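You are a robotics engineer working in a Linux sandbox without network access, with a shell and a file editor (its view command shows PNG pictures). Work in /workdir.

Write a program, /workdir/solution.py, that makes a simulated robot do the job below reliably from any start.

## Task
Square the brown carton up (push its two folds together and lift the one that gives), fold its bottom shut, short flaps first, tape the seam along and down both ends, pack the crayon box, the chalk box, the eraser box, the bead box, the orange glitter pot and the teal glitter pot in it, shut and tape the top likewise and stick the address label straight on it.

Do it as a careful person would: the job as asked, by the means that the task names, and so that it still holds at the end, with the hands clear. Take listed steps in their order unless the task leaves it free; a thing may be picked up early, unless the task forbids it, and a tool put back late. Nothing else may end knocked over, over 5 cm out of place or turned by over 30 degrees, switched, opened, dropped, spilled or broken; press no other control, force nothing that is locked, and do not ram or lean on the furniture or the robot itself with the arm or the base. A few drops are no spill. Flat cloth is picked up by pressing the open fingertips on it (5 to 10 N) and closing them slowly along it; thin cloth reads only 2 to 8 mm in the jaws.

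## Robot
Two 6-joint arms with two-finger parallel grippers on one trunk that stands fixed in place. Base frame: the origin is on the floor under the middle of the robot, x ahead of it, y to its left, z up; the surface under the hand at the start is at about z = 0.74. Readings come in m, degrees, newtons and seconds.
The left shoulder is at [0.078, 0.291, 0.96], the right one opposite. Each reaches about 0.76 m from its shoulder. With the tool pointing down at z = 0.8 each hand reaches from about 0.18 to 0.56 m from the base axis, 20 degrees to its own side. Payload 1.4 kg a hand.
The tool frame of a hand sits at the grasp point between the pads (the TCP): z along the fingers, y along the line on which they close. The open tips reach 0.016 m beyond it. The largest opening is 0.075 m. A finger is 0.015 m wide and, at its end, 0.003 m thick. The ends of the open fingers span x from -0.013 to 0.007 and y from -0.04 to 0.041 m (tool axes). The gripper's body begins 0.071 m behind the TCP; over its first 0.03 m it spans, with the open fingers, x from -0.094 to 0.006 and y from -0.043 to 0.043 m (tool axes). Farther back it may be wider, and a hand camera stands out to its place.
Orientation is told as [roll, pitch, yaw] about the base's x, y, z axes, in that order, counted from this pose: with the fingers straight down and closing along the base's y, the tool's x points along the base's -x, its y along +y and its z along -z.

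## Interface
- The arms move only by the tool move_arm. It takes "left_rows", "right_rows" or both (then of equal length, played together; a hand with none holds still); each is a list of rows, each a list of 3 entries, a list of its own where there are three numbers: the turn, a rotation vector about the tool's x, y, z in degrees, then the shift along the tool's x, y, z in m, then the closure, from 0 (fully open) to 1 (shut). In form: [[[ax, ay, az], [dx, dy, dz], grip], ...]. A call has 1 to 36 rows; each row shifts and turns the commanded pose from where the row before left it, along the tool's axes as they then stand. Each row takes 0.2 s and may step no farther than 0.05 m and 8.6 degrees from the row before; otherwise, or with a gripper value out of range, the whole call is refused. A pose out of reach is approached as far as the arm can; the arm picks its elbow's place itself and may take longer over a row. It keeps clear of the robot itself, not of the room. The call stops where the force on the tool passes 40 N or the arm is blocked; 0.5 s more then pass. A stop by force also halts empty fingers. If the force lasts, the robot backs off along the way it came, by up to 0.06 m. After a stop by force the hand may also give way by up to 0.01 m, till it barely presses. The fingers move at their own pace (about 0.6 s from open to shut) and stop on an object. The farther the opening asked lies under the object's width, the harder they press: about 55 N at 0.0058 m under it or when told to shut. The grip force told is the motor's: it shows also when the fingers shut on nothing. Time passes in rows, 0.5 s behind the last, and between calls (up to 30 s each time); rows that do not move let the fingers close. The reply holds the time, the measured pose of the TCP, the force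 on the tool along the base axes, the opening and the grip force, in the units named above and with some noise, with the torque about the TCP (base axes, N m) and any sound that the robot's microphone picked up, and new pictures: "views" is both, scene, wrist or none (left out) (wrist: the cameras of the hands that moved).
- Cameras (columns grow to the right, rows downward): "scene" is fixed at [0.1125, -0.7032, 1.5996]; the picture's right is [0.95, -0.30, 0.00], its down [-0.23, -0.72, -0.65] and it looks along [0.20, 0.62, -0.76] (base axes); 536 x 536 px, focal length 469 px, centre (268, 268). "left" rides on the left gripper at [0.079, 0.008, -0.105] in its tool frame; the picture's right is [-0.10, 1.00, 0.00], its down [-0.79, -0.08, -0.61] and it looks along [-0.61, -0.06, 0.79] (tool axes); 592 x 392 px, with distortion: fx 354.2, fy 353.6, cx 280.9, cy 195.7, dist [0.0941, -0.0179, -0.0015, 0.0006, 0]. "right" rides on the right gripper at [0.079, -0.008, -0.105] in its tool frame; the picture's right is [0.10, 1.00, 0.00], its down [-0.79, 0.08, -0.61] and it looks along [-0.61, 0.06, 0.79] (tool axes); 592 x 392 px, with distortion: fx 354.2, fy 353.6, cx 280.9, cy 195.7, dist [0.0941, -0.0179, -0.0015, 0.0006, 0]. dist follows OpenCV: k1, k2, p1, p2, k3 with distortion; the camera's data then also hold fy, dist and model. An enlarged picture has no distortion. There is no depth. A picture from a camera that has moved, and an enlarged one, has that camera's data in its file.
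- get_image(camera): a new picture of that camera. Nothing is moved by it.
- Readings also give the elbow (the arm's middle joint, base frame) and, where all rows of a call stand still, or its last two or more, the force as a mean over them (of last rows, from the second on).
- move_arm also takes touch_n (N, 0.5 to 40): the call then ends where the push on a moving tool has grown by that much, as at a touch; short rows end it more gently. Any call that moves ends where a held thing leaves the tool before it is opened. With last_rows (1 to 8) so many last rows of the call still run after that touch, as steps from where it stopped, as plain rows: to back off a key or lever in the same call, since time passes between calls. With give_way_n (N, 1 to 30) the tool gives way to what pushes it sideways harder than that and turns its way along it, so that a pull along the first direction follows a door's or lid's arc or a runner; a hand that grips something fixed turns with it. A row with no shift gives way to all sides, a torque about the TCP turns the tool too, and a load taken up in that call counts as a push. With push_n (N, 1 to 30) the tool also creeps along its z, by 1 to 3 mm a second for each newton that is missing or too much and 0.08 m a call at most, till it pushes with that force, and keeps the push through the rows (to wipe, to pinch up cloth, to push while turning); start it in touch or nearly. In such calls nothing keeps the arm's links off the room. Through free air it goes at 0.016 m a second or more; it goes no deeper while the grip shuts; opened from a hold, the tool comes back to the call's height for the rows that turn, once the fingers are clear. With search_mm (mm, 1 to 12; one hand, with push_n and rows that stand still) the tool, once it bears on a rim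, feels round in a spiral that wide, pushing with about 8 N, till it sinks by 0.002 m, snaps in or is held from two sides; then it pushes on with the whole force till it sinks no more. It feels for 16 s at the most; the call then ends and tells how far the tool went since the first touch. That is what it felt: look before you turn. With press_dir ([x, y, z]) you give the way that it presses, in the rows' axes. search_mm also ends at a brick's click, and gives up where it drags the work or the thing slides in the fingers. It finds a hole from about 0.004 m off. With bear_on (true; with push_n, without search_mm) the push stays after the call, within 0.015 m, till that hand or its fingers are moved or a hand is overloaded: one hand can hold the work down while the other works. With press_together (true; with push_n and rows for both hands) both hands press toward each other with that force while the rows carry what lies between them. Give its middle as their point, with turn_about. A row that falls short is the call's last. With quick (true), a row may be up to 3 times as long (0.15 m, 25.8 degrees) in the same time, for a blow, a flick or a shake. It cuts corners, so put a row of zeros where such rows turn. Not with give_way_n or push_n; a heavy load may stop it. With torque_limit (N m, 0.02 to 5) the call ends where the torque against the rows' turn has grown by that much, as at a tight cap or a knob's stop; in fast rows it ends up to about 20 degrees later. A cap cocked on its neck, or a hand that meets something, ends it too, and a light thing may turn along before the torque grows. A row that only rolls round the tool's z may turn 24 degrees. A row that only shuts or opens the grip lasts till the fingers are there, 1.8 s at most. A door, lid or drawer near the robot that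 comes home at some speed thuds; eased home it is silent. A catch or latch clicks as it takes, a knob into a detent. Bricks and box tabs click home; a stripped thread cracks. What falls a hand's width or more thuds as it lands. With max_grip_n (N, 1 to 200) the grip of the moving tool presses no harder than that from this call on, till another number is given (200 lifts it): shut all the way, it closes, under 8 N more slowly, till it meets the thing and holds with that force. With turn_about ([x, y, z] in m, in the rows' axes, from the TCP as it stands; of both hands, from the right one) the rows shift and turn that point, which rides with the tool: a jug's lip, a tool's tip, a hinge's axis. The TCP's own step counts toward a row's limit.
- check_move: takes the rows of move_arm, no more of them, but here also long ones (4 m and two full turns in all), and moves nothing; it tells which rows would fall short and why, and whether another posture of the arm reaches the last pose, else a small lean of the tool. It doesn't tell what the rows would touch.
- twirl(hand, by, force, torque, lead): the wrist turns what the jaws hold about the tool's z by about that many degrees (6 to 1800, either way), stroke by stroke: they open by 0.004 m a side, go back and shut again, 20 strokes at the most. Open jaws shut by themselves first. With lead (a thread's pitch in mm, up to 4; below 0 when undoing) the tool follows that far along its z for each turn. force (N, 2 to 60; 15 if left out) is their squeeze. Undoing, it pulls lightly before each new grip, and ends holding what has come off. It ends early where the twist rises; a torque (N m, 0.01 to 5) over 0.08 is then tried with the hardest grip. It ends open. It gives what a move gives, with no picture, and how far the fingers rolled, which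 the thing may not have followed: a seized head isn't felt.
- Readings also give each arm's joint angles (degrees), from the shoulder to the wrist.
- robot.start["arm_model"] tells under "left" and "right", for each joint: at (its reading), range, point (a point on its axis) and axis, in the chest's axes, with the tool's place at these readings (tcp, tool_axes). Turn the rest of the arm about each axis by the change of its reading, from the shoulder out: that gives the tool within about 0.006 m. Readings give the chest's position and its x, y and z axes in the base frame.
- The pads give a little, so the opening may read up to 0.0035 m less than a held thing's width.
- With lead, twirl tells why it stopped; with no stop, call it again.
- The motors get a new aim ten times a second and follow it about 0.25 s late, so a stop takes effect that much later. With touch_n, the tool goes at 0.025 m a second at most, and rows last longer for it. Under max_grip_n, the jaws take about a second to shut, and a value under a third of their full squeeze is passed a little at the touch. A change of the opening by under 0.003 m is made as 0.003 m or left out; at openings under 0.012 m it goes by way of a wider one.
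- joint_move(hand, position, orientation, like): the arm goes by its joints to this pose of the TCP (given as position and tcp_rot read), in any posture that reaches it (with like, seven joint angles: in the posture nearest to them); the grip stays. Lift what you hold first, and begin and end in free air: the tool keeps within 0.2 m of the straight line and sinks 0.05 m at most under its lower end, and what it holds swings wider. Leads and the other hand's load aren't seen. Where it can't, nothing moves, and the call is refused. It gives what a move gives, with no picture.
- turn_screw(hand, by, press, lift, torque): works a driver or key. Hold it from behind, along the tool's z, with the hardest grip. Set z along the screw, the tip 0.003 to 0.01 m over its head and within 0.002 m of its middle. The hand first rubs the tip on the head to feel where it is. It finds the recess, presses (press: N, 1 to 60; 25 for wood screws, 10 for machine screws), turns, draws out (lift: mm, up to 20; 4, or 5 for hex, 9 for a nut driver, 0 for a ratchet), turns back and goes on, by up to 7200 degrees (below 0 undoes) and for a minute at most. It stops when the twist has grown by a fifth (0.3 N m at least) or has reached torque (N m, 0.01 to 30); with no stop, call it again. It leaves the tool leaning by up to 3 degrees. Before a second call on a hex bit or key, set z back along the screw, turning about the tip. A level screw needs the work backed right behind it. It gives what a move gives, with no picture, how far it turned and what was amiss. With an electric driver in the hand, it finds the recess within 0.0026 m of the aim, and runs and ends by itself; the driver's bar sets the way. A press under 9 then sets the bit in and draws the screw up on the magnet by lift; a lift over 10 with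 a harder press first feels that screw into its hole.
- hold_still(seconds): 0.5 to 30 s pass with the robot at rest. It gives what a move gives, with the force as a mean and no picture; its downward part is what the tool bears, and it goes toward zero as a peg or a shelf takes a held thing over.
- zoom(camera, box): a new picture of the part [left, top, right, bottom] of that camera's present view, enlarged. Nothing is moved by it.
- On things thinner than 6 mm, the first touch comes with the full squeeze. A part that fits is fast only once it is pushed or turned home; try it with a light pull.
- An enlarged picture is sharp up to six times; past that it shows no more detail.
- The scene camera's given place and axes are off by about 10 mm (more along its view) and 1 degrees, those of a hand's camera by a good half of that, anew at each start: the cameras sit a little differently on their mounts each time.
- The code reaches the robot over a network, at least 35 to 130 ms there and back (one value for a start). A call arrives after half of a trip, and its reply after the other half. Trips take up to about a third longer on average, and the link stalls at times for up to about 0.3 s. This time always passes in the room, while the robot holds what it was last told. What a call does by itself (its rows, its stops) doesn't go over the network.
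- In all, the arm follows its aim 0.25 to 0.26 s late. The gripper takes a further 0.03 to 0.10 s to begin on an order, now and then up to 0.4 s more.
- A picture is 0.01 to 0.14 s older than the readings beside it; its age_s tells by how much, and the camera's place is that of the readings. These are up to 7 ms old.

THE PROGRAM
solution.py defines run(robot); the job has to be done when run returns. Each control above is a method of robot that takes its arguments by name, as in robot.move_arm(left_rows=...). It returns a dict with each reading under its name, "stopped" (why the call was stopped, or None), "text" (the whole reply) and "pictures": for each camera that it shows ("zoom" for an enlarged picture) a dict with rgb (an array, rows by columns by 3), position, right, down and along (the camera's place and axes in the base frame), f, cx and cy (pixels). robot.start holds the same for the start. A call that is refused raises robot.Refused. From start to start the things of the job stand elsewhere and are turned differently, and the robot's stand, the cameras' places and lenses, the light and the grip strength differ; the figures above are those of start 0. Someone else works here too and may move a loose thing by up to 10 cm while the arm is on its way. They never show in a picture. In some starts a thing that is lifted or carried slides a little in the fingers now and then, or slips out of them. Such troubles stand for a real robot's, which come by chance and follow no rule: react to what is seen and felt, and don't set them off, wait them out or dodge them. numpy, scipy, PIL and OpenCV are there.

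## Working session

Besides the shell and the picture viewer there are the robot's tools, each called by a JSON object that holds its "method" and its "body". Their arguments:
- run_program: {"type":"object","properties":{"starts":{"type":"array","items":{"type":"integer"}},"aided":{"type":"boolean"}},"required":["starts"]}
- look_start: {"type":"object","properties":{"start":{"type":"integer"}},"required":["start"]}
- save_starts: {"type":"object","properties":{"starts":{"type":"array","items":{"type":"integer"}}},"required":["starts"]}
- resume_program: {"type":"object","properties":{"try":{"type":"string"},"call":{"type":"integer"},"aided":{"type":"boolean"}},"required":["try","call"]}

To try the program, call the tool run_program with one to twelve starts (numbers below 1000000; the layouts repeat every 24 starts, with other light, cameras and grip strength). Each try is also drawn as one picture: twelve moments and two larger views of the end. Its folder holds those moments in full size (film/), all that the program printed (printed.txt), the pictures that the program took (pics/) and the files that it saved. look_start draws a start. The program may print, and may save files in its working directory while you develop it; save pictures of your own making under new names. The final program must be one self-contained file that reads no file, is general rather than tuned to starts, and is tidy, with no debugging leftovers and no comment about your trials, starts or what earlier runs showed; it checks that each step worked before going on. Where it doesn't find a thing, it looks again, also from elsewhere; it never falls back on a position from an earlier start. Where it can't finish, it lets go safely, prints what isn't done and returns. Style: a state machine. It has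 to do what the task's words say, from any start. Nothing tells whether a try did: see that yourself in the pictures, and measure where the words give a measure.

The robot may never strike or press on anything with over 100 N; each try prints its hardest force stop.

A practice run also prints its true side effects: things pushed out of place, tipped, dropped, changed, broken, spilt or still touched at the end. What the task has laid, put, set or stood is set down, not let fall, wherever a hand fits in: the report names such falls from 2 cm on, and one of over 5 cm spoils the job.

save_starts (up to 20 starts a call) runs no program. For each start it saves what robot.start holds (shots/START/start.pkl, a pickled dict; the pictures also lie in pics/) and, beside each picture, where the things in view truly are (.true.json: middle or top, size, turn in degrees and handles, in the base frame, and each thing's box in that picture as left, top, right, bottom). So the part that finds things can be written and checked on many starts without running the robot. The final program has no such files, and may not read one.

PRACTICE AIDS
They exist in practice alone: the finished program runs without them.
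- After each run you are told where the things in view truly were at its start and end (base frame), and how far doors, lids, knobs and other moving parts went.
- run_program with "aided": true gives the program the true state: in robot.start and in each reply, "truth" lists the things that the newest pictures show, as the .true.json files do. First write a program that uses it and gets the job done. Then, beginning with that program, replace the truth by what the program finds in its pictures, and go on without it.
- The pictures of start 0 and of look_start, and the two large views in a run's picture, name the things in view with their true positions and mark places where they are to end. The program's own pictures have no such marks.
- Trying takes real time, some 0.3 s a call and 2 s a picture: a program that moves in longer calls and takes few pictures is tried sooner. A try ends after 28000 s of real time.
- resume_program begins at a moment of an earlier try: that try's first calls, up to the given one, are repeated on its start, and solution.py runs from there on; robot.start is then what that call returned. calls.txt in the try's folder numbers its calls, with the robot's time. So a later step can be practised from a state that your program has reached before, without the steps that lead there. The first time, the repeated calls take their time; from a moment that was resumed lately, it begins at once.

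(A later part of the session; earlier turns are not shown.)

```bash
cd /workdir; cat src/d_body.py; grep -n "carry(" src/*.py | grep -v "def carry"; grep -n "plain_grip\|gun_rest" dev/dry.py dev/off.py
```

```text
# ---------------------------------------------------------------- moving and looking

STAND = block(BASE, (-.16, -.44, .5), (.16, .44, .935))
MAST = block(BASE, (-.16, -.05, .8), (-.03, .05, 1.7))
CLUTTER = block(BASE, (.15, -1, .5), (1.2, 1, .80))
PARKING = {"left": (55, 75, 95, 115), "right": (-77, -95, -115)}
TABLE_TOP = block(BASE, (.15, -1, .5), (1.2, 1, TABLE))
HAND_ROOM, STAND_ROOM, FREE_AIR = .025, .016, .022
FREE = np.zeros(3)
SIGHT = unit(vec(0, -.15, 1))
ATTITUDES = np.array([pointing(toward, tilt, roll) for toward in range(-120, 121, 20) for tilt in (12, 24, 36, 48, 60, 72)
                      for roll in range(-180, 180, 30)])


def crowding(rooms, enough=18):
    """The cost of the poses on a way (last axis) that have less than enough room."""
    return (np.maximum(enough - rooms, 0) ** 2).sum(-1)


def smoothest(rooms, costs=0.0):
    """One attitude for each row of rooms, with room in each and little turning between them."""
    turns = np.degrees(np.arccos(np.clip((np.einsum("aij,bij->ab", ATTITUDES, ATTITUDES) - 1) / 2, -1, 1)))
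    total, choices = 30 * ATTITUDES[:, 2, 2], []
    for cost in crowding(rooms[:, :, None]) + costs:
        steps = total + .04 * turns ** 2
        choices.append(steps.argmin(1))
        total = steps.min(1) + cost
    chosen = [total.argmin()]
    for choice in choices[:0:-1]:
        chosen.insert(0, choice[chosen[0]])
    log("  attitudes", ints([r[c] for r, c in zip(rooms, chosen)]), ints(100 * ATTITUDES[chosen[0], :, 2]), ints(100 * ATTITUDES[chosen[-1], :, 2]))
    return ATTITUDES[chosen]


class Body:
    """Both arms and the cameras, worked in true coordinates."""

    def __init__(self, robot):
        self.robot = robot
        self.arms = {hand: Arm(hand, robot.start) for hand in HANDS}
        self.left, self.right = self.arms["left"], self.arms["right"]
        self.scene = Camera(robot.start["pictures"]["scene"])
        self.scene_error = BASE
        self.table = TABLE_MIDDLE
        self.gains = {name: colour_gains(Camera(picture), self.table) for name, picture in robot.start["pictures"].items()}
        self.things, self.heard = {}, ""
        self.random = np.random.default_rng(1)
        self.parks = {hand: self.parking(hand) for hand in HANDS}

    def parking(self, hand):
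        """The pose beside the robot in which an arm hides least of the work from the scene camera."""
        arm = self.arms[hand]
        points = np.vstack([grid(*area).reshape(-1, 3) for area in (
            ((.25, -.45), (.75, .55), .04, TABLE), ((.28, -.2), (.64, .22), .03, TABLE), ((.36, -.17), (.58, .07), .03, .93))])
        poses = {toward: Pose(arm.foot + vec(.31 * cos(toward), .31 * sin(toward), .031), rot(Z, toward - 15 * SIDE[hand]) @ DOWN)
                 for toward in PARKING[hand]}
        return poses[min(poses, key=lambda toward: self.hidden(hand, arm.angles(poses[toward]), points) + .0004 * abs(toward))]

    def hidden(self, hand, q, points):
        """The part of these points that an arm hides from the scene camera."""
        eye = self.scene.pose.p
        middles, radii = self.arms[hand].balls(q[None])
        return (np.linalg.norm(np.cross(unit(points - eye)[:, None], middles[0] - eye), axis=-1) < radii).any(1).mean()

    def read(self, reply):
        for arm in self.arms.values():
            arm.read(reply)
        self.heard += "".join(re.findall("heard:.*", reply["text"]))
        return reply

    def other(self, hand):
        return self.right if hand == "left" else self.left

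    def play(self, paths, **options):
        """Run rows of (motor angles, grip, force) for one or both hands.

        Each joint is told a little more than wanted, to make up for its friction."""
        count = max(len(path) for path in paths.values())
        commands = {hand: [] for hand in paths}
        for hand, path in paths.items():
            arm = self.arms[hand]
            aim, lead = arm.aim, arm.lead
            for q, grip, force in list(path) + [path[-1]] * (count - len(path)):
                pushed = np.clip(lead + 4 * (q - aim), np.minimum(lead, -FRICTION), np.maximum(lead, FRICTION))
                aim, lead, bias = q, pushed, arm.bias_for(q, force)
                p, R, _, _ = chain(hand, np.clip(aim + lead + bias, LIMITS[:, 0] + .5, LIMITS[:, 1] - .5))
                commands[hand].append((Pose(p[0], R[0]), grip, aim, lead, bias, force))
        steps, origins = {hand: [] for hand in paths}, []
        for k in range(count):
            spans = {hand: (commands[hand][k - 1][0] if k else self.arms[hand].sent, commands[hand][k][0])
                     for hand in paths}
            parts = int(max(max(norm(b.p - a.p) / .0495, norm(rotvec(a.R.T @ b.R)) / 8.5)
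                            for a, b in spans.values())) + 1
            origins += [k] * parts
            for hand, (a, b) in spans.items():
                steps[hand] += [(a.toward(b, (n + 1) / parts),) + commands[hand][k][1:] for n in range(parts)]
        for first in range(0, len(origins), 36):
            stopped = self.send({hand: rows[first:first + 36] for hand, rows in steps.items()}, options)
            if stopped:
                harmless = re.search(r"row (\d+).*(the held thing left|short by 0\.00)", stopped)
                if not harmless or any(self.arms[hand].held and self.arms[hand].width < .01 for hand in paths):
                    raise Trouble(stopped[:100])
                done = origins[min(first + int(harmless[1]), len(origins)) - 1] + ("short" in harmless[2])
                if done < count:
                    self.play({hand: path[min(done, len(path) - 1):] for hand, path in paths.items()}, **options)
                return

    def send(self, steps, options):
        """One call of the robot; gives the reason if it ended early."""
        arguments = dict(options)
        for hand, rows in steps.items():
            arm = self.arms[hand]
            arguments[hand + "_rows"] = []
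            for pose, arm.grip, arm.aim, arm.lead, arm.bias, arm.force in rows:
                step = arm.sent.inverse() @ pose
                arguments[hand + "_rows"].append([rotvec(step.R).tolist(), step.p.tolist(), float(arm.grip)])
                arm.sent = pose
        reply = self.read(self.robot.move_arm(**arguments))
        stopped = reply["stopped"] or next((line for line in reply["text"].splitlines() if "out of reach" in line), None)
        if stopped:
            self.left.astray = self.right.astray = True
            for hand in steps:
                arm = self.arms[hand]
                arm.sent, arm.aim, arm.force = read_pose(reply, hand), arm.q, np.zeros(3)
                arm.lead = arm.bias = np.zeros(6)
        return stopped

    def move(self, left=None, right=None, speed=.15, spin=35, **options):
        """Take the hands through poses in straight lines, in step with each other.

        An entry is a pose, a grip, a force to press with, or a tuple of these."""
        ways = {hand: way if isinstance(way, list) else [way]
                for hand, way in (("left", left), ("right", right)) if way is not None}
        paths = {hand: [] for hand in ways}
        now = {hand: [self.arms[hand].aimed, self.arms[hand].grip, self.arms[hand].force] for hand in ways}
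        for k in range(max(len(way) for way in ways.values())):
            goals = {hand: list(now[hand]) for hand in ways}
            for hand, way in ways.items():
                entry = way[min(k, len(way) - 1)]
                for part in entry if type(entry) is tuple else [entry]:
                    goals[hand][0 if isinstance(part, Pose) else 1 + np.ndim(part)] = part
            rows = int(max(max(norm(goals[hand][0].p - now[hand][0].p) / speed,
                               norm(rotvec(now[hand][0].R.T @ goals[hand][0].R)) / spin,
                               norm(goals[hand][2] - now[hand][2]) / 12)
                           for hand in ways) * 5 - 1e-3) + 1
            for hand, (goal, grip, force) in goals.items():
                start, _, before = now[hand]
                paths[hand] += [(start.toward(goal, part), grip, before + part * (force - before))
                                for part in np.arange(1, rows + 1) / rows]
            now = goals
        self.play({hand: list(self.arms[hand].in_joints(path)) for hand, path in paths.items()}, **options)

    def settle(self, *hands, within=.0015, tries=3):
        """In free air, work off what friction and load have left of the way."""
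        for _ in range(tries):
            paths = {}
            for arm in (self.arms[hand] for hand in hands):
                pose, aimed = arm.pose, arm.aimed
                if norm(pose.p - aimed.p) + .002 * norm(rotvec(pose.R.T @ aimed.R)) > within + .001:
                    short = arm.aim - arm.q + WIND_UP * arm.strain
                    way = np.sign(short)
                    enough = np.maximum(way * arm.lead + np.abs(short), np.minimum(
                        .85 * FRICTION, way * arm.strain + 1.7 * FRICTION))
                    arm.lead = np.where(np.abs(short) > .12, way * np.minimum(enough, 4 + arm.weight), arm.lead)
                    paths[arm.hand] = [(arm.aim, arm.grip, arm.force)] * 2
            if not paths:
                return
            self.play(paths)

    def bear(self, hand, way, along=vec(1, 1, 1)):
        """Go through (pose, force) steps against something that yields, pressing harder where the hand lags along these axes."""
        more = np.zeros(3)
        for pose, force in way:
            self.move(**{hand: (pose, force + more)}, speed=.06)
            more = more + .7 * along * self.arms[hand].wanting; arms("bear", [hand])
            more *= min(1, 5 / (norm(more) + 1e-9))

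    def drag(self, lefts, rights, force):
        """Press a thing on the table with both hands and lead it through poses, pulling harder where they lag."""
        pulls = np.zeros((2, 3))
        for poses in [*zip(lefts, rights), (lefts[-1], rights[-1])]:
            self.move(*((pose, pull - force * Z) for pose, pull in zip(poses, pulls)), speed=.05, spin=20); arms("drag")
            pulls = (pulls + .5 * vec(self.left.wanting, self.right.wanting) * vec(1, 1, 0)).clip(-3, 3)

    def clamp(self, lefts, rights, force):
        """Lead a thing between the two hands' fingertips through poses, as long as it stays between them.

        They press along the line between them as it is at each step, or else the soft arms would skew."""
        span = norm(lefts[0] @ TIP - rights[0] @ TIP)
        for left, right in zip([lefts[0], *lefts], [rights[0], *rights]):
            axis = unit(self.left.tip - self.right.tip)
            self.move((left, -force * axis), (right, force * axis), speed=.05, spin=20); arms("clamp")
            if norm(self.left.tip - self.right.tip) < span - .022:
                return

    def shove(self, lefts, rights, pushes):
        """Push a thing through poses with a fingertip of each hand, ever harder while they lag."""
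        forces = np.full((2, 1), 1.5)
        for k in [*range(1, len(lefts)), *[-1] * 12]:
            self.move(*zip((lefts[k], rights[k]), forces * pushes[k]), speed=.05, spin=20); arms("shove %s" % forces.ravel().round(1))
            lags = -dot(vec(self.left.lag, self.right.lag), pushes[k])
            if k < 0 and lags.sum() < .002:
                return
            forces = (forces + 130 * lags[:, None]).clip(0, 8)

    def shut(self, hand, force=200):
        """Close the jaws with at most this force, and wait until they are at rest."""
        for _ in range(4):
            before = self.arms[hand].width
            self.move(**{hand: [1] * 3}, max_grip_n=force)
            if before - self.arms[hand].width < .001:
                return

    def wait(self, seconds):
        self.read(self.robot.hold_still(seconds=seconds))

    def clearance(self, hand, q, obstacles, partner=None, width=None, touched=(), force=FREE):
        """For each row of motor angles, the least distance of the arm and its load from things.

        Only the fingertips may meet what is `touched`; `partner` is the other arm's motor angles."""
        arm, other = self.arms[hand], self.other(hand)
        middles, radii = arm.balls(q, width)
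        gaps = [(distance_to(box, middles) - radii).min(1) for box in obstacles]
        gaps += [np.delete(distance_to(box, middles) - radii, TIP_BALLS, 1).min(1) + .004 for box in touched]
        slim = np.minimum(radii, .022)
        slim[HAND_BALLS] += STAND_ROOM
        gaps += [(distance_to(box, middles[:, 4:]) - slim[4:]).min(1) for box in (STAND, MAST)]
        own = np.linalg.norm(middles[:, LINKS:, None] - middles[:, None, :3], axis=-1)
        gaps.append((own - radii[LINKS:, None] - radii[:3]).min((1, 2)) - .04)
        if partner is not None:
            mine, my_radii = arm.claim(q, middles, radii, force)
            theirs, their_radii = other.claim(partner, *other.balls(partner), other.force)
            apart = np.linalg.norm(mine[:, :, None] - theirs[0], axis=-1)
            gaps.append((apart - my_radii[:, None] - their_radii).min((1, 2)) - HAND_ROOM)
        return np.min(gaps, 0)

    def ease(self, hand, poses, obstacles=(), **more):
        """For a stack of poses: the room at each, in degrees or millimetres, whichever is less."""
        q = self.arms[hand].angles(poses)
        room = room_in_joints(q)
        hopeful = room > -5
        if hopeful.any():
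            room[hopeful] = np.minimum(room[hopeful], 1000 * self.clearance(hand, q[hopeful], obstacles, **more) + 5)
        return room

    def easiest(self, hand, ways, obstacles=(), **more):
        """For ways of equally many poses: the least room on each."""
        poses = stack([pose for way in ways for pose in way])
        return self.ease(hand, poses, obstacles, **more).reshape(len(ways), -1).min(1)

    def rooms(self, hand, points, obstacles, touched):
        """The room for shut fingertips at each point (rows) in each attitude; `touched` has a list for each point."""
        return np.array([self.ease(hand, tip_at(point, ATTITUDES), obstacles, width=0, touched=there)
                         for point, there in zip(points, touched)])

    def attitude(self, hand, points, obstacles, touched, partners, tilt=90, force=FREE):
        """The tool axes with the most room for shut fingertips at these points, wherever the other arm is.

        They lean by more than `tilt` only if there is hardly any room otherwise."""
        rooms = self.rooms(hand, points, obstacles, touched)
        chosen = np.argsort(-np.min(rooms, 0))[:250]
        rooms = [room[chosen] for room in rooms] + [
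            self.ease(hand, tip_at(point, ATTITUDES[chosen]), width=0, partner=q, force=force)
            for q in partners for point in points[1:]]
        rise = ATTITUDES[chosen, 2, 2]
        best = np.argmin(crowding(np.transpose(rooms)) + 30 * rise + 900 * (rise > -cos(tilt)))
        log("  attitude", hand, ints(np.array(rooms)[:, best]), ints(100 * ATTITUDES[chosen[best], :, 2]))
        return ATTITUDES[chosen[best]]

    @property
    def outlines(self):
        """What a hand in free air keeps away from."""
        return [CLUTTER, *(getattr(thing, "hull", thing) for thing in self.things.values())]

    @property
    def surroundings(self):
        """All things but the carton."""
        return [thing for name, thing in self.things.items() if name != "carton"]

    @property
    def solids(self):
        """The same in detail, for a hand that is in among it."""
        return [TABLE_TOP, *(part for thing in self.things.values() for part in getattr(thing, "panels", [thing]))]

    def way_out(self, hand, q, width=None):
        """Motor angles of a short straight way from these angles into free air."""
        arm, more = self.arms[hand], dict(partner=self.other(hand).q, width=width)
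        if self.clearance(hand, q[None], self.outlines, **more)[0] > FREE_AIR:
            return q[None]
        pose, count = arm.pose_at(q), 1500
        mix, scatter, length = self.random.uniform((0, 0, .015), (1, 1, .2), (count, 3)).T[:, :, None]
        shift = length * unit(mix * Z - (1 - mix) * pose.R[:, 2] + .5 * scatter * self.random.normal(size=(count, 3)))
        turn = 2.5 * length * scatter * self.random.normal(size=(count, 3))

        def angles(chosen, parts):
            R = Rotation.from_rotvec((turn[chosen, None] * parts[:, None] ** 2).reshape(-1, 3)).as_matrix()
            tips = pose @ TIP + (shift[chosen, None] * parts[:, None]).reshape(-1, 3)
            return arm.angles(tip_at(tips, R @ pose.R))

        least_room = min(3.0, room_in_joints(q))
        ends = angles(np.arange(count), np.ones(1))
        lack = np.maximum(FREE_AIR - self.clearance(hand, ends, self.outlines, **more),
                          .01 * (least_room - room_in_joints(ends))).clip(0)
        cost = length[:, 0] + .1 * np.linalg.norm(turn, axis=1) + 20 * lack
        chosen, parts = np.argsort(cost)[:160], np.linspace(0, 1, 11)
        ways = angles(chosen, parts)
        gaps = self.clearance(hand, ways, self.solids, **more).reshape(len(chosen), -1)
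        wanted = np.minimum(.015, gaps[:, :1] + .25 * length[chosen] * parts)
        lack = np.maximum(wanted - gaps, .01 * (least_room - room_in_joints(ways).reshape(gaps.shape))).max(1)
        best = np.argmin(cost[chosen] + 20 * lack)
        if lack[best] > .004 or cost[chosen[best]] > .25: log("way_out", hand, "lack %.3f cost %.2f start %.3f" % (lack[best], cost[chosen[best]], gaps[0, 0]))
        return ways.reshape(len(chosen), -1, 6)[best]

    def route(self, hand, start, goal, width=None):
        """Motor angles of a way through free air: straight, or by one or two stops."""
        more = dict(obstacles=self.outlines, partner=self.other(hand).q, width=width)
        ends = np.array([start, goal])
        at_ends = self.clearance(hand, ends, **more) - .003
        room = min(3.0, *room_in_joints(ends))

        def shortfall(stops):
            q = np.vstack([np.linspace(a, b, int(np.abs(b - a).max() / 2.5) + 2) for a, b in zip(stops, stops[1:])])
            wanted = np.minimum(.03, (at_ends + .0007 * np.abs(q[:, None] - ends).max(-1)).min(1))
            return max((wanted - self.clearance(hand, q, **more)).max(), .01 * (room - room_in_joints(q).min()))

        ways = [[start, goal]]
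        for k in range(400):
            spread = vec(20, 22, 22, 25, 18, 10) * (.2 + k / 200)
            parts = [self.random.uniform(.15, .85)] if k % 2 else [.15, .85]
            lifted = spread * (self.random.normal(size=6) - vec(0, .7, .2, .3, 0, 0))
            ways.append([start] + [start + part * (goal - start) + lifted
                                   + .4 * spread * self.random.normal(size=6) for part in parts] + [goal])
        ways.sort(key=lambda stops: sum(norm((b - a) * vec(2, 2, 2, 1, 1, .5)) for a, b in zip(stops, stops[1:])))
        best, least = None, np.inf
        for k in range(1200):
            stops = ways[k] if k < len(ways) else [start, *(
                stop + 5 * self.random.normal(size=6) for stop in (best if len(best) > 2 else ways[1])[1:-1]), goal]
            lack = shortfall(stops)
            if lack < least:
                best, least = stops, lack
            if least <= .00001 * k:
                return best
        raise Trouble(f"no free way for the {hand} arm")

    def leave(self, hand):
        """Draw the hand out from among things."""
        self.follow(hand, [(self.way_out(hand, self.arms[hand].aim), .45, self.arms[hand].grip)])

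    def regain(self, hand):
        """Rows are steps from the commanded pose, which is only roughly known after a stop. So name it outright."""
        arm = self.arms[hand]
        self.leave(hand)
        turn = Rotation.from_matrix(arm.sent.R @ DOWN).as_euler("xyz", degrees=True)
        with suppress(self.robot.Refused):
            reply = self.robot.joint_move(hand=hand, position=arm.sent.p.tolist(), orientation=turn.tolist(), like=arm.joints)
            arm.astray = bool(self.read(reply)["stopped"])

    def travel(self, hand, pose, grip=None, pace=1.0):
        """Go to a pose through free air, round whatever is in the way."""
        arm = self.arms[hand]
        if arm.astray:
            self.regain(hand)
        goal = arm.angles(pose)
        if room_in_joints(goal) < -3:
            raise Trouble(f"the {hand} arm cannot reach")
        width = None if grip is None else WIDEST * (1 - grip)
        out, into = self.way_out(hand, arm.aim), self.way_out(hand, goal, width)[::-1]
        across = self.route(hand, out[-1], into[0], None if grip is None else max(width, arm.width))
        grip = arm.grip if grip is None else grip
        self.follow(hand, [(out, .45, arm.grip), (np.array(across), pace, grip), (into, .45, grip)])

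    def follow(self, hand, legs):
        """Run legs of (stops, pace, grip), straight in the motors' angles from stop to stop."""
        path = []
        for stops, pace, grip in legs:
            if len(stops) < 2:
                continue
            q = np.vstack([np.linspace(a, b, 12, endpoint=False) for a, b in zip(stops, stops[1:])] + [stops[-1]])
            p, R, _, _ = chain(hand, q)
            turns = Rotation.from_matrix(R[:-1].transpose(0, 2, 1) @ R[1:]).magnitude()
            rows = np.max([np.linalg.norm(np.diff(p, axis=0), axis=1) / .042, np.degrees(turns) / 7.5,
                           np.abs(np.diff(q, axis=0)).max(1) / 11], 0) / pace
            rows = np.r_[0, np.cumsum(rows)]
            times = np.r_[np.linspace(0, rows[-1], int(rows[-1]) + 2)[1:], rows[-1]]
            path += [(vec(*(np.interp(t, rows, joint) for joint in q.T)), grip, FREE) for t in times]
        if path:
            self.play({hand: path})

    def approach(self, hand, pose, grip=None, back=.05):
        """Travel to where a straight run along the fingers leads to the pose."""
        self.travel(hand, drawn_back(pose, back), grip)
        self.settle(hand)

    def park(self, *hands):
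        for hand in hands:
            if norm(self.arms[hand].aimed.p - self.parks[hand].p) > .03:
                self.travel(hand, self.parks[hand])

    def eye(self, hand):
        """The true pose of a hand's camera in the tool's axes."""
        arm = self.arms[hand]
        return Pose(arm.mount.p + arm.errors[16:19], from_rotvec(arm.errors[19:22]) @ arm.mount.R)

    def picture(self, name, box=None):
        """A picture, or an enlarged part of one, in the table's usual colours and with the camera's true pose."""
        if box is None:
            camera = Camera(self.robot.get_image(camera=name)["pictures"][name])
        else:
            camera = Camera(self.robot.zoom(camera=name, box=[int(side) for side in box])["pictures"]["zoom"])
        camera.pose = self.scene_error @ camera.pose if name == "scene" else self.arms[name].pose @ self.eye(name)
        self.gains[name] = colour_gains(camera, self.table, self.gains[name])
        if self.gains[name] is not None:
            camera.rgb = camera.rgb * self.gains[name].astype(np.float32)
        for arm in self.arms.values():
            middles, radii = arm.balls(arm.q[None])
            camera.hide(middles[0], radii)
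        return camera

    def look(self, around, size=.25):
        """The scene camera's picture, enlarged round a point."""
        seen = self.scene.placed(self.scene_error @ self.scene.pose)
        rows, columns = seen.clear.shape
        half = min(seen.f[0] * size / norm(around - seen.pose.p), rows / 2 - 1)
        u, v = np.clip(seen.project(around), half, vec(columns, rows) - half - 1)
        return self.picture("scene", (u - half, v - half, u + half, v + half))

    def overview(self):
        """The scene camera's whole picture at twice its size, pieced together from four."""
        v, u = (side // 2 for side in self.scene.clear.shape)
        pieces = [[self.picture("scene", (left, top, left + u, top + v)) for left in (0, u)] for top in (0, v)]
        camera = pieces[0][0]
        camera.rgb, camera.clear = (np.vstack([np.hstack([getattr(piece, part) for piece in row]) for row in pieces])
                                    for part in ("rgb", "clear"))
        return camera

    def viewpoint(self, hand, target, distance, R):
        """The tool pose with these axes whose camera has the target over the fingertips."""
        return Pose(target - R @ (self.eye(hand) @ (distance * SIGHT)), R)

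    def lookout(self, hand, target, distance, side=Z, keen=300):
        """The tool pose from which a hand's camera sees a target, from as near and as much from one side as the arm easily gets."""
        arm, views = self.arms[hand], []
        for farther in (0, .25, .5, .8):
            poses = self.viewpoint(hand, target, distance * (1 + farther), ATTITUDES)
            rooms = self.ease(hand, poses, self.outlines, partner=self.other(hand).q)
            costs = (crowding(rooms[:, None], 28) + keen * ATTITUDES @ self.eye(hand).R @ SIGHT @ unit(side)
                     + .15 * np.abs(arm.angles(poses) - arm.aim).sum(1) + 500 * farther)
            views.append((costs.min(), Pose(poses.p[costs.argmin()], poses.R[costs.argmin()])))
        return min(views, key=lambda view: view[0])[1]

    def view(self, hand, target, distance=.28, side=Z, keen=300):
        self.travel(hand, self.lookout(hand, target, distance, side, keen), 0)
        self.wait(.5)
        return self.picture(hand)

    @property
    def idle(self):
        """The hands that neither hold nor press anything."""
        return [hand for hand, arm in self.arms.items() if arm.held is None and not arm.pinching and not arm.force.any()]

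    def unblock(self, points):
        """Park the idle hands that hide some of these points from the scene camera."""
        for hand in self.idle:
            if self.hidden(hand, self.arms[hand].q, points) > .08:
                self.park(hand)
src/b_arm.py:144:        self.carry()
src/g3_tape.py:101:    arm.carry(arm.pose.inverse() @ gun, GUN_BALLS, 4.3, vec(.02, 0, .028))
src/g3_tape.py:113:    arm.carry()
src/g5_pack.py:97:    arm.carry(gripping(grip).inverse(), np.c_[rim(good), np.full(len(rim(good)), .002)], .4, good.size[2] / 2 * Z)
src/g5_pack.py:122:    arm.carry()
src/g6_label.py:129:        self.body.right.carry(self.holding(np.zeros(3), self.hold[0], 0, 0).inverse(), vec((.04, 0, -.02, .045), (.08, 0, -.045, .045)))
src/g6_label.py:131:        self.body.right.carry()
src/h_job.py:92:            arm.carry()
src/h_job.py:174:            body.right.carry()
```

```bash
cd /workdir; cat > /tmp/e1.py <<'EOF'
exec(open('dev/ed.py').read())
sub('g7_see','''# A look has layers, each a tint and the convex parts that have it, and the ways that the thing may be turned.
Look = namedtuple("Look", "layers yaws")''','''# A look has layers, each a tint and the convex parts that have it, the ways that the thing may be turned, and how it lies.
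Look = namedtuple("Look", "layers yaws lying", defaults=[BASE])''')
sub('g7_see','''FALLEN_GUN = Look([(RED, [ON_EDGE @ HANDLE]), (tint(hued((22, 48), (.5, 1)), -.6), [ON_EDGE @ drum(.032, .009, .053, .005, .053)])],
                  range(0, 360, 8))''','''FALLEN_GUN = Look([(RED, [HANDLE]), (tint(hued((22, 48), (.5, 1)), -.6), [drum(.032, .009, .053, .005, .053)])], range(0, 360, 8), ON_EDGE)''')
sub('g7_see','''    test, (part, *_) = look.layers[0]
    anchor, step''','''    test, part = look.layers[0][0], look.lying @ look.layers[0][1][0]
    anchor, step''')
sub('g7_see','level(*(at - anchor)[:2], TABLE, 0), size / 3','level(*(at - anchor)[:2], TABLE, 0) @ look.lying, size / 3')
sub('g7_see','''LOOKS[name]); seen(name, fit, [camera])
''','''LOOKS[name]); seen(name, fit, [camera])
                if name == "gun" and fit.own < .72:
                    fit = max(fit, spot(camera, FALLEN_GUN), key=lambda fit: merit(fit) * (fit.seen > .4)); seen(name, fit, [camera])
''')
sub('g7_see','''fit = locate(cameras, LOOKS[name], was, .006); seen''','''fit = locate(cameras, LOOKS[name] if is_flat(was) else FALLEN_GUN, was, .006); seen''')
sub('d_body','''    @property
    def outlines(self):
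        """What a hand in free air keeps away from."""
        return [CLUTTER, *(getattr(thing, "hull", thing) for thing in self.things.values())]
''','''    def hulls(self, but=None):
        return [getattr(thing, "hull", thing) for name, thing in self.things.items() if name != but]

    @property
    def outlines(self):
        """What a hand in free air keeps away from."""
        return [CLUTTER, *self.hulls()]
''')
sub('d_body','''        return [thing for name, thing in self.things.items() if name != "carton"]''','''        return self.hulls(but="carton")''')
sub('g3_tape','''    around = [getattr(thing, "hull", thing) for name, thing in body.things.items() if name != "gun"]
    rooms = [grip_rooms(body, [gun], [grip], around) for grip, _ in options]''','''    rooms = [grip_rooms(body, [gun], [grip], body.hulls(but="gun")) for grip, _ in options]''')
sub('g3_tape','''LEG = .042


ON_EDGE''','''LEG = .042
ON_EDGE''')
sub('h_job','''        if "gun" not in body.things and self.gun_rest is not None and holds_gun(body):''','''        if "gun" not in body.things and body.right.held is not None and body.right.width > .014:''')
between('h_job','    def fetch_gun(self','    def lay_gun(self','''    def take_gun(self, wanted=None):
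        """Take the gun up, in the wanted grip if it lies well for that; give the grip."""
        body, eyes = self.body, self.eyes
        for _ in range(4):
            gun = eyes.places["gun"] if "gun" in body.things else eyes.find("gun")
            grip = grip_for(body, gun, wanted)
            over_gun(body, gun, grip)
            if eyes.confirm("gun", "right"):
                self.gun_rest = self.gun_rest or eyes.places["gun"]
                if take_gun(body, eyes.places["gun"], grip):
                    return grip
                body.right.carry()
                eyes.find("gun")
        raise Trouble("the tape gun could not be taken")

    def rest_gun(self, held, wanted):
        self.gun_rest = gun_rest(self.body, held, wanted, self.zones() + self.body.hulls(), self.eyes.on_table)
        self.lay_gun(self.gun_rest)

    def fetch_gun(self, wanted):
        """Take the gun up in this grip. If it lies badly for that, lay it better first."""
        for _ in range(3):
            grip = self.take_gun(wanted)
            if grip is wanted:
                return
            self.rest_gun(grip, wanted)
        raise Trouble("the tape gun cannot be taken as it must")

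''')
between('h_job','        body, eyes = self.body, self.eyes\n        self.gun_grip = self.fetch_gun()','        return "make_room"','''        grip = self.take_gun()
        if self.gun_home is None:
            self.gun_home, self.gun_grip = self.eyes.places["gun"], grip
            self.todo.append(GUN_BACK)
        self.rest_gun(grip, REVERSED)
        self.body.park("right")
''')
EOF
python3 /tmp/e1.py; grep -n "def shift_gun" -A12 src/h_job.py; cat dev/off.py; sed -n 1,60p dev/dry.py
```

```text
199:    def shift_gun(self):
200-        """Lay the gun out of the way, and turned so that it can be taken for taping."""
201-        grip = self.take_gun()
202-        if self.gun_home is None:
203-            self.gun_home, self.gun_grip = self.eyes.places["gun"], grip
204-            self.todo.append(GUN_BACK)
205-        self.rest_gun(grip, REVERSED)
206-        self.body.park("right")
207-        return "make_room"
208-
209-    def take(self, name, to_pack):
210-        """Look at one of the goods closely and take it up; tell whether the jaws hold it."""
211-        body, eyes = self.body, self.eyes
import sys,json,glob,pickle; sys.path.insert(0,'/workdir/tmp')
from lib import *
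np.set_printoptions(precision=3, suppress=True, linewidth=200)
class FakeRobot:
    def __init__(s,n=12): s.start=pickle.load(open('/workdir/shots/%d/start.pkl'%n,'rb'))
def fake_body():
    b=Body(FakeRobot())
    for h,a in b.arms.items(): a.q=a.aim=a.angles(b.parks[h])
    return b
def truth(n):
    T={}
    for f in sorted(glob.glob('/workdir/shots/%d/pics/*.true.json'%n)):
        j=json.load(open(f))
        for t in (j['things'] if isinstance(j,dict) else j): T[t['name']]=t
    return T
def log(*a): print(*a)
def ints(v): return '(' + ','.join('%d' % round(x) for x in v) + ')'
import lib; lib.log=log
def why(b,h,poses,obstacles=(),width=None):
    out=[]
    for P in poses:
        q=b.arms[h].angles(P); m,r=b.arms[h].balls(q[None],width); s='j%s:%.0f'%(ints(q),room_in_joints(q))
        if len(obstacles):
            d=np.array([distance_to(o,m[0])-r for o in obstacles]); k=np.unravel_index(d.argmin(),d.shape); s+=' o%d b%d %.0f'%(k[0],k[1],1000*d.min())
        out.append(s)
    print('   ',' | '.join(out))
lib.ints=ints; lib.dbg=lib.arms=lambda *a,**k: None
EDGE={0:.18,1:.25,2:.20,3:.26,4:.33,5:.31,6:.30,7:.29,8:.27,9:.26,10:.27,11:.34,12:.24,13:.20,14:.30,15:.31,16:.22,17:.38,18:.31,19:.19,20:.30,21:.30,22:.2,23:.21}
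def work_spot_of(n):
    x=float(np.clip(.47,EDGE[n]+.125,max(EDGE[n]+.30,.45))); return x,-.05-.5*max(x-.47,0),-38
def flat_truth(T):
    if 'brown carton' in T: t=T['brown carton']; return level(*t['centre'][:2],TABLE,t['yaw'])@level(.0732,0,0,0)
    t=T['brown carton back wall']; return level(*t['centre'][:2],TABLE,heading(t['axis'])+90)@level(-.0765,0,0,0)
import zlib
def _unpack(o):
    if isinstance(o, dict): return {k: _unpack(v) for k, v in o.items()}
    if isinstance(o, list): return [_unpack(v) for v in o]
    if isinstance(o, tuple):
        if o[0] == '__nt__': return getattr(lib,o[1])(*_unpack(o[2]))
        if o[0] == '__t__': return tuple(_unpack(o[1]))
        x = object.__new__(getattr(lib,o[1])); x.__dict__.update(_unpack(o[2])); return x
    return o
def load_job(path):
    calls, packed, truth = pickle.loads(zlib.decompress(open(glob.glob('/workdir/runs/'+path+'*')[0],'rb').read()))
    job=_unpack(packed); b=job.eyes.body=job.body; b.left,b.right=b.arms['left'],b.arms['right']; b.parks={h:b.parking(h) for h in HANDS}; return job
"""kinematic dry run: python3 dev/dry.py [-v] layouts..."""
import sys,time,traceback
from off import *
import lib
VERB='-v' in sys.argv
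LINES=[]
def _log(*a):
    LINES.append(' '.join(map(str,a)))
    if VERB: print(*a)
lib.log=_log
for n in ('seen','tape_views','inside_view','label_view'): setattr(lib,n,lambda *a,**k: None)
LAY=pickle.load(open('/workdir/tmp/layouts.pkl','rb'))
class Refused(Exception): pass
FakeRobot.Refused=Refused; FakeRobot.calls=0
W={}
def src():
    f=[f for f in traceback.extract_stack() if f.filename.endswith('lib.py') and f.name not in ('move','follow','travel','approach','park','bear','settle','step','leave')][-1]; return f.name+':'+f.line[:70]
def play(self,paths,**o):
    job=W['job']; n=max(len(p) for p in paths.values()); W['t']+=.2*n+.6
    for h,path in paths.items():
        a=self.arms[h]; q=np.array([r[0] for r in path])
        skip=W.get('target'); things={k:v for k,v in self.things.items() if k not in('carton',skip) and not(k=='gun' and h=='right')}
        if 'gun' in self.things and h=='left': things['gun']=self.things['gun']
        m,r=a.balls(q)
        for k,t in things.items():
            d=(distance_to(t,m)-r).min()
            if d<.004 and not(k=='feeder' and job.state=='label' and d>-.004): W['hits'].setdefault((job.end,src(),h,k),[]).append(d)
        rj=room_in_joints(q).min()
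        if rj<1: W['hits'].setdefault((job.end,src(),h,'joints'),[]).append(rj/1000)
        d=min((distance_to(b,m[:,4:])-np.minimum(r[4:],.022)).min() for b in (STAND,MAST))
        if d<-.003: W['hits'].setdefault((job.end,src(),h,'stand'),[]).append(d)
        was=a.grip; a.q=a.aim=q[-1]; a.grip=path[-1][1]; a.force=path[-1][2]
        a.width=max(WIDEST*(1-a.grip),W['width'][h])
        if was==1 and a.grip<1: W['width'][h]=0
    g=self.clearance('left',self.left.q[None],[],self.right.q)[0]
    if g<-.003: W['hits'].setdefault((job.end,src(),'arms'),[]).append(g)
    return True
Body.play=play; Body.regain=lambda s,h: None; Body.wait=lambda s,t: None; Body.picture=lambda s,*a,**k: None; Body.look=lambda s,*a,**k: None; Body.overview=lambda s: None
def wrapf(name,pre):
    f=getattr(lib,name)
    def g(*a,**k): pre(*a,**k); return f(*a,**k)
    setattr(lib,name,g)
wrapf('take_gun',lambda *a: W['width'].update(right=.021))
def prepick(body,name,place,grip): W['width']['left']=section(GOODS[name],grip._replace(skew=0)); W['target']=name
wrapf('pick',prepick)
lib.dbg=lib.arms=lambda *a,**k: None
_stand=StandingUp.stand
def stand(s): s.arm.grip=min(s.arm.grip,.99); W['width'][s.hand]=.003; _log('  stand room',s.hand,round(s.room)); _stand(s); W['width'][s.hand]=0
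StandingUp.stand=stand
_lf=Folding.left_flap
def lf(s):
    b=s.body; b.left.grip=min(b.left.grip,.99); W['width']['left']=.003; _lf(s)
Folding.left_flap=lf
def glance(self,guess,hand,**d): self.body.things['carton']=guess; return guess
Eyes.glance=glance
def posture(self,guess): self.body.park(*HANDS); self.body.things['carton']=guess; return guess
Eyes.posture=posture; Eyes.tape_missing=lambda s,c: False; Eyes.in_carton=lambda *a: True; Eyes.gone=lambda *a: False; Eyes.label=lambda s,p,slope=0: Fit(p,1,2,1)
lib.where=lambda e: '@'+' > '.join(f.line[:60] for f in traceback.extract_tb(e.__traceback__)[1:-1]) if isinstance(e,Trouble) else traceback.format_exc(); lib.keep=lib.dump=lambda *a,**k: None
_begin=Taping.begin
def begin(s):
```

```bash
cd /workdir; cat src/*.py > tmp/lib.py; cd dev; cat > t222.py <<'EOF'
from off import *
import os
out=[]
lib.log=lambda *a: out.append(' '.join(map(str,a[1:])))
for d in sorted(glob.glob('/workdir/runs/14[78]_start*')):
    out.clear()
    for st in ('shift_gun','tape','return_gun'):
        for f in sorted(glob.glob(d+'/ck_*_%s.pkl'%st))[:1]:
            job=load_job(f[len('/workdir/runs/'):-4])
            g=job.eyes.places['gun']
            grip_for(job.body,g,{'shift_gun':None,'tape':REVERSED,'return_gun':job.gun_grip}[st])
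    print(os.path.basename(d),int(d.split('start')[1])%24,' | '.join(out))
EOF
python3 t222.py
```

```text
147_start118 22 
147_start135 15 0 0.1 (35) (35)
147_start73 1 0 0.1 (40) (40) | 0 -40 (39) (39) | 0 -40 (23) (23)
147_start76 4 0 0.1 (16) (16) | 0 -40 (23) (23) | 0 -40 (18) (18)
147_start79 7 0 0.1 (40) (40) | 0 -40 (23) (23)
147_start83 11 0 0.1 (22) (22) | 0 -40 (32) (32) | 0 -40 (29) (29)
147_start87 15 0 0.1 (35) (35) | 0 -40 (26) (26)
147_start89 17 0 0.1 (22) (22) | 0 -40 (20) (20) | 0 -40 (31) (31)
147_start90 18 12 0.22 (-15) (13) | 0 -40 (20) (20) | 0 -40 (39) (39)
147_start92 20 0 0.1 (38) (38) | 0 -40 (28) (28)
147_start95 23 19 30.28 (-3) (6) | 0 -40 (33) (33)
147_start98 2 0 0.1 (43) (43) | 0 -40 (35) (35)
148_start216 0 0 0.1 (5) (5) | 0 -40 (34) (34) | 0 -40 (31) (31)
148_start219 3 0 0.1 (32) (32) | 0 -40 (42) (42) | 0 -40 (24) (24)
148_start221 5 0 0.1 (8) (8) | 0 -40 (35) (35)
148_start222 6 0 0.1 (9) (9) | 0 -40 (35) (35) | 0 -40 (21) (21)
148_start224 8 6 0.16 (2) (15) | 0 -40 (23) (23) | 0 -40 (31) (31)
148_start225 9 0 0.1 (29) (29) | 0 -40 (28) (28) | 0 -40 (37) (37)
148_start226 10 0 0.1 (12) (12) | 0 -40 (29) (29) | 0 -40 (23) (23)
148_start228 12 0 0.1 (7) (7)
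148_start229 13 0 0.1 (33) (33) | 0 -40 (35) (35) | 0 -40 (32) (32)
148_start232 16 0 0.1 (43) (43) | 0 -40 (24) (24) | 0 -40 (20) (20)
148_start235 19 0 0.1 (31) (31) | 0 -40 (35) (35) | 0 -40 (33) (33)
148_start237 21 0 0.1 (17) (17) | 0 -40 (26) (26) | 0 -40 (31) (31)
```

```bash
cd /workdir/dev; grep -a -n "gun" ../runs/147_start95/log.txt | head -8; cat > t223.py <<'EOF'
from off import *
for r in ('147_start95','148_start216','148_start228','148_start222'):
    job=load_job(sorted(glob.glob('/workdir/runs/%s/ck_*_shift_gun.pkl'%r))[0][len('/workdir/runs/'):-4]); b=job.body; g=job.eyes.places['gun']
    print(r,ints(1000*g.p),round(g.yaw))
    for back in (0,.015,.03):
        print('  ',back,[(t,round(grip_rooms(b,[g],[gun_grip(t,0,back)])[0]),round(grip_rooms(b,[g],[gun_grip(t,0,back)],b.hulls('gun'))[0])) for t in (0,10,16,22,28,34,40)])
EOF
python3 t223.py
```

```text
9:   #89 gun (426,-165) -5 o0.87 c1.55 s1.00 err (6,3) 1 old
20:== shift_gun #90 t117 wall 164
21:   #93 gun (425,-166) -5 o0.88 c1.55 s0.49 err (5,2) 1
22:#100 t146 gun r (367,-178,744) e(-1,1,-1) r(0,0,0) f(1,1,-3) w22 F4 L(14,-7,-15)
23:  gun rest [ 0.27  -0.525  0.74 ] 20 63 33 40
24:   #109 gun (271,-524) 20 o0.86 c1.50 s0.48 err (8,3) 0
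122:   #313 gun (269,-526) 19 o0.83 c1.40 s0.31 err (6,1) -1
123:#320 t562 gun r (223,-561,744) e(0,-1,-1) r(0,0,0) f(0,-1,0) w22 F5 L(14,9,-21)
147_start95 (426,-165,740) -5
   0 [(0, 40, -3), (10, 41, -3), (16, 34, -3), (22, 28, -4), (28, 22, -4), (34, 17, -4), (40, 12, -5)]
   0.015 [(0, 42, -1), (10, 37, -1), (16, 31, 0), (22, 25, 0), (28, 19, 0), (34, 14, 1), (40, 9, 1)]
   0.03 [(0, 44, 5), (10, 34, 5), (16, 28, 5), (22, 20, 6), (28, 11, 6), (34, 4, 4), (40, -2, -2)]
148_start216 (353,-270,740) 10
   0 [(0, 26, 26), (10, 5, 5), (16, -7, -7), (22, -17, -17), (28, -25, -25), (34, -33, -33), (40, -38, -38)]
   0.015 [(0, 11, 11), (10, -10, -10), (16, -22, -22), (22, -32, -32), (28, -40, -40), (34, -47, -47), (40, -14, -14)]
   0.03 [(0, -4, -4), (10, -25, -25), (16, -36, -36), (22, -46, -46), (28, -55, -55), (34, -62, -62), (40, -17, -17)]
148_start228 (464,-183,740) 2
   0 [(0, 35, 7), (10, 42, 7), (16, 42, 7), (22, 35, 6), (28, 28, 6), (34, 22, 6), (40, 16, 6)]
   0.015 [(0, 37, 7), (10, 44, 6), (16, 38, 6), (22, 31, 6), (28, 25, 5), (34, 19, 5), (40, 13, 7)]
   0.03 [(0, 40, 6), (10, 42, 6), (16, 35, 5), (22, 28, 5), (28, 21, 8), (34, 15, 8), (40, 9, 7)]
148_start222 (415,-232,740) 2
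   0 [(0, 40, 9), (10, 38, 9), (16, 31, 9), (22, 24, 9), (28, 17, 9), (34, 11, 8), (40, 5, 5)]
   0.015 [(0, 42, 9), (10, 34, 9), (16, 27, 9), (22, 20, 8), (28, 14, 8), (34, 7, 7), (40, 2, 2)]
   0.03 [(0, 42, 9), (10, 30, 8), (16, 20, 8), (22, 10, 9), (28, 1, 1), (34, -6, -6), (40, -11, -11)]
```

```bash
cd /workdir; grep -n "^FLAT\b\|^FLAT " src/*.py; grep -n "^GOODS" -A8 src/g5_pack.py | head -12; cat > /tmp/e2.py <<'EOF'
exec(open('dev/ed.py').read())
sub('g3_tape','''    rooms = [grip_rooms(body, [gun], [grip], body.hulls(but="gun")) for grip, _ in options]''','''    tall = [box for box in body.hulls(but="gun") if box.half.min() > .007]
    rooms = [grip_rooms(body, [gun], [grip], tall) for grip, _ in options]''')
EOF
python3 /tmp/e2.py; cat src/*.py > tmp/lib.py; cd dev; python3 t222.py | awk '{print $1,$2,$3,$4,$5,$6}' | column -c 200; cat y5.py; ls ../runs/148_start228/ck* ../runs/148_start222/ck*return* | xargs -n1 basename | tr '\n' ' '
```

```text
src/g1_square.py:5:FLAT = block(BASE, (-.18, -.1215, 0), (.18, .1215, .013))
12:GOODS = {"crayon box": Good(vec(.092, .052, .02), vec(.047, -.027, 0), (34, 46)),
13-         "chalk box": Good(vec(.084, .044, .024), vec(.051, .031, 0), (34, 46)),
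14-         "eraser box": Good(vec(.07, .045, .028), vec(.058, -.025, .02), (34, 46)),
15-         "bead box": Good(vec(.06, .04, .03), vec(.062, .03, .024), (34, 46)),
16-         "orange glitter pot": Good(vec(.038, .038, .042), vec(-.07, -.027, 0), (-6, 14)),
17-         "teal glitter pot": Good(vec(.038, .038, .042), vec(-.07, .027, 0), (-6, 14))}
18-
19-
20-def is_round(good):
SNAPS = True
def experiment(job, body):
    if job.state == 'centre' and near(job.carton.pose, job.work.pose, .018, 5.5): job.step()
    drive(job, {'centre': ('fold', 'pack', 'tape', 'lean'), 'fold': ('tape',), 'make_room': ('place_flat',), 'turn': ('centre',), 'tape': ('turn', 'label')}.get(job.state, ()), 2)
ck_1001_return_gun.pkl ck_1021_return_gun.pkl ck_1038_return_gun.pkl ck_1051_return_gun.pkl ck_1064_return_gun.pkl ck_0000_find_carton.pkl ck_0015_calibrate.pkl ck_0085_survey.pkl ck_0090_shift_gun.pkl ck_0106_shift_gun.pkl ck_0140_shift_gun.pkl ck_0169_shift_gun.pkl ck_0200_shift_gun.pkl ck_0231_shift_gun.pkl bash: column: command not found
```

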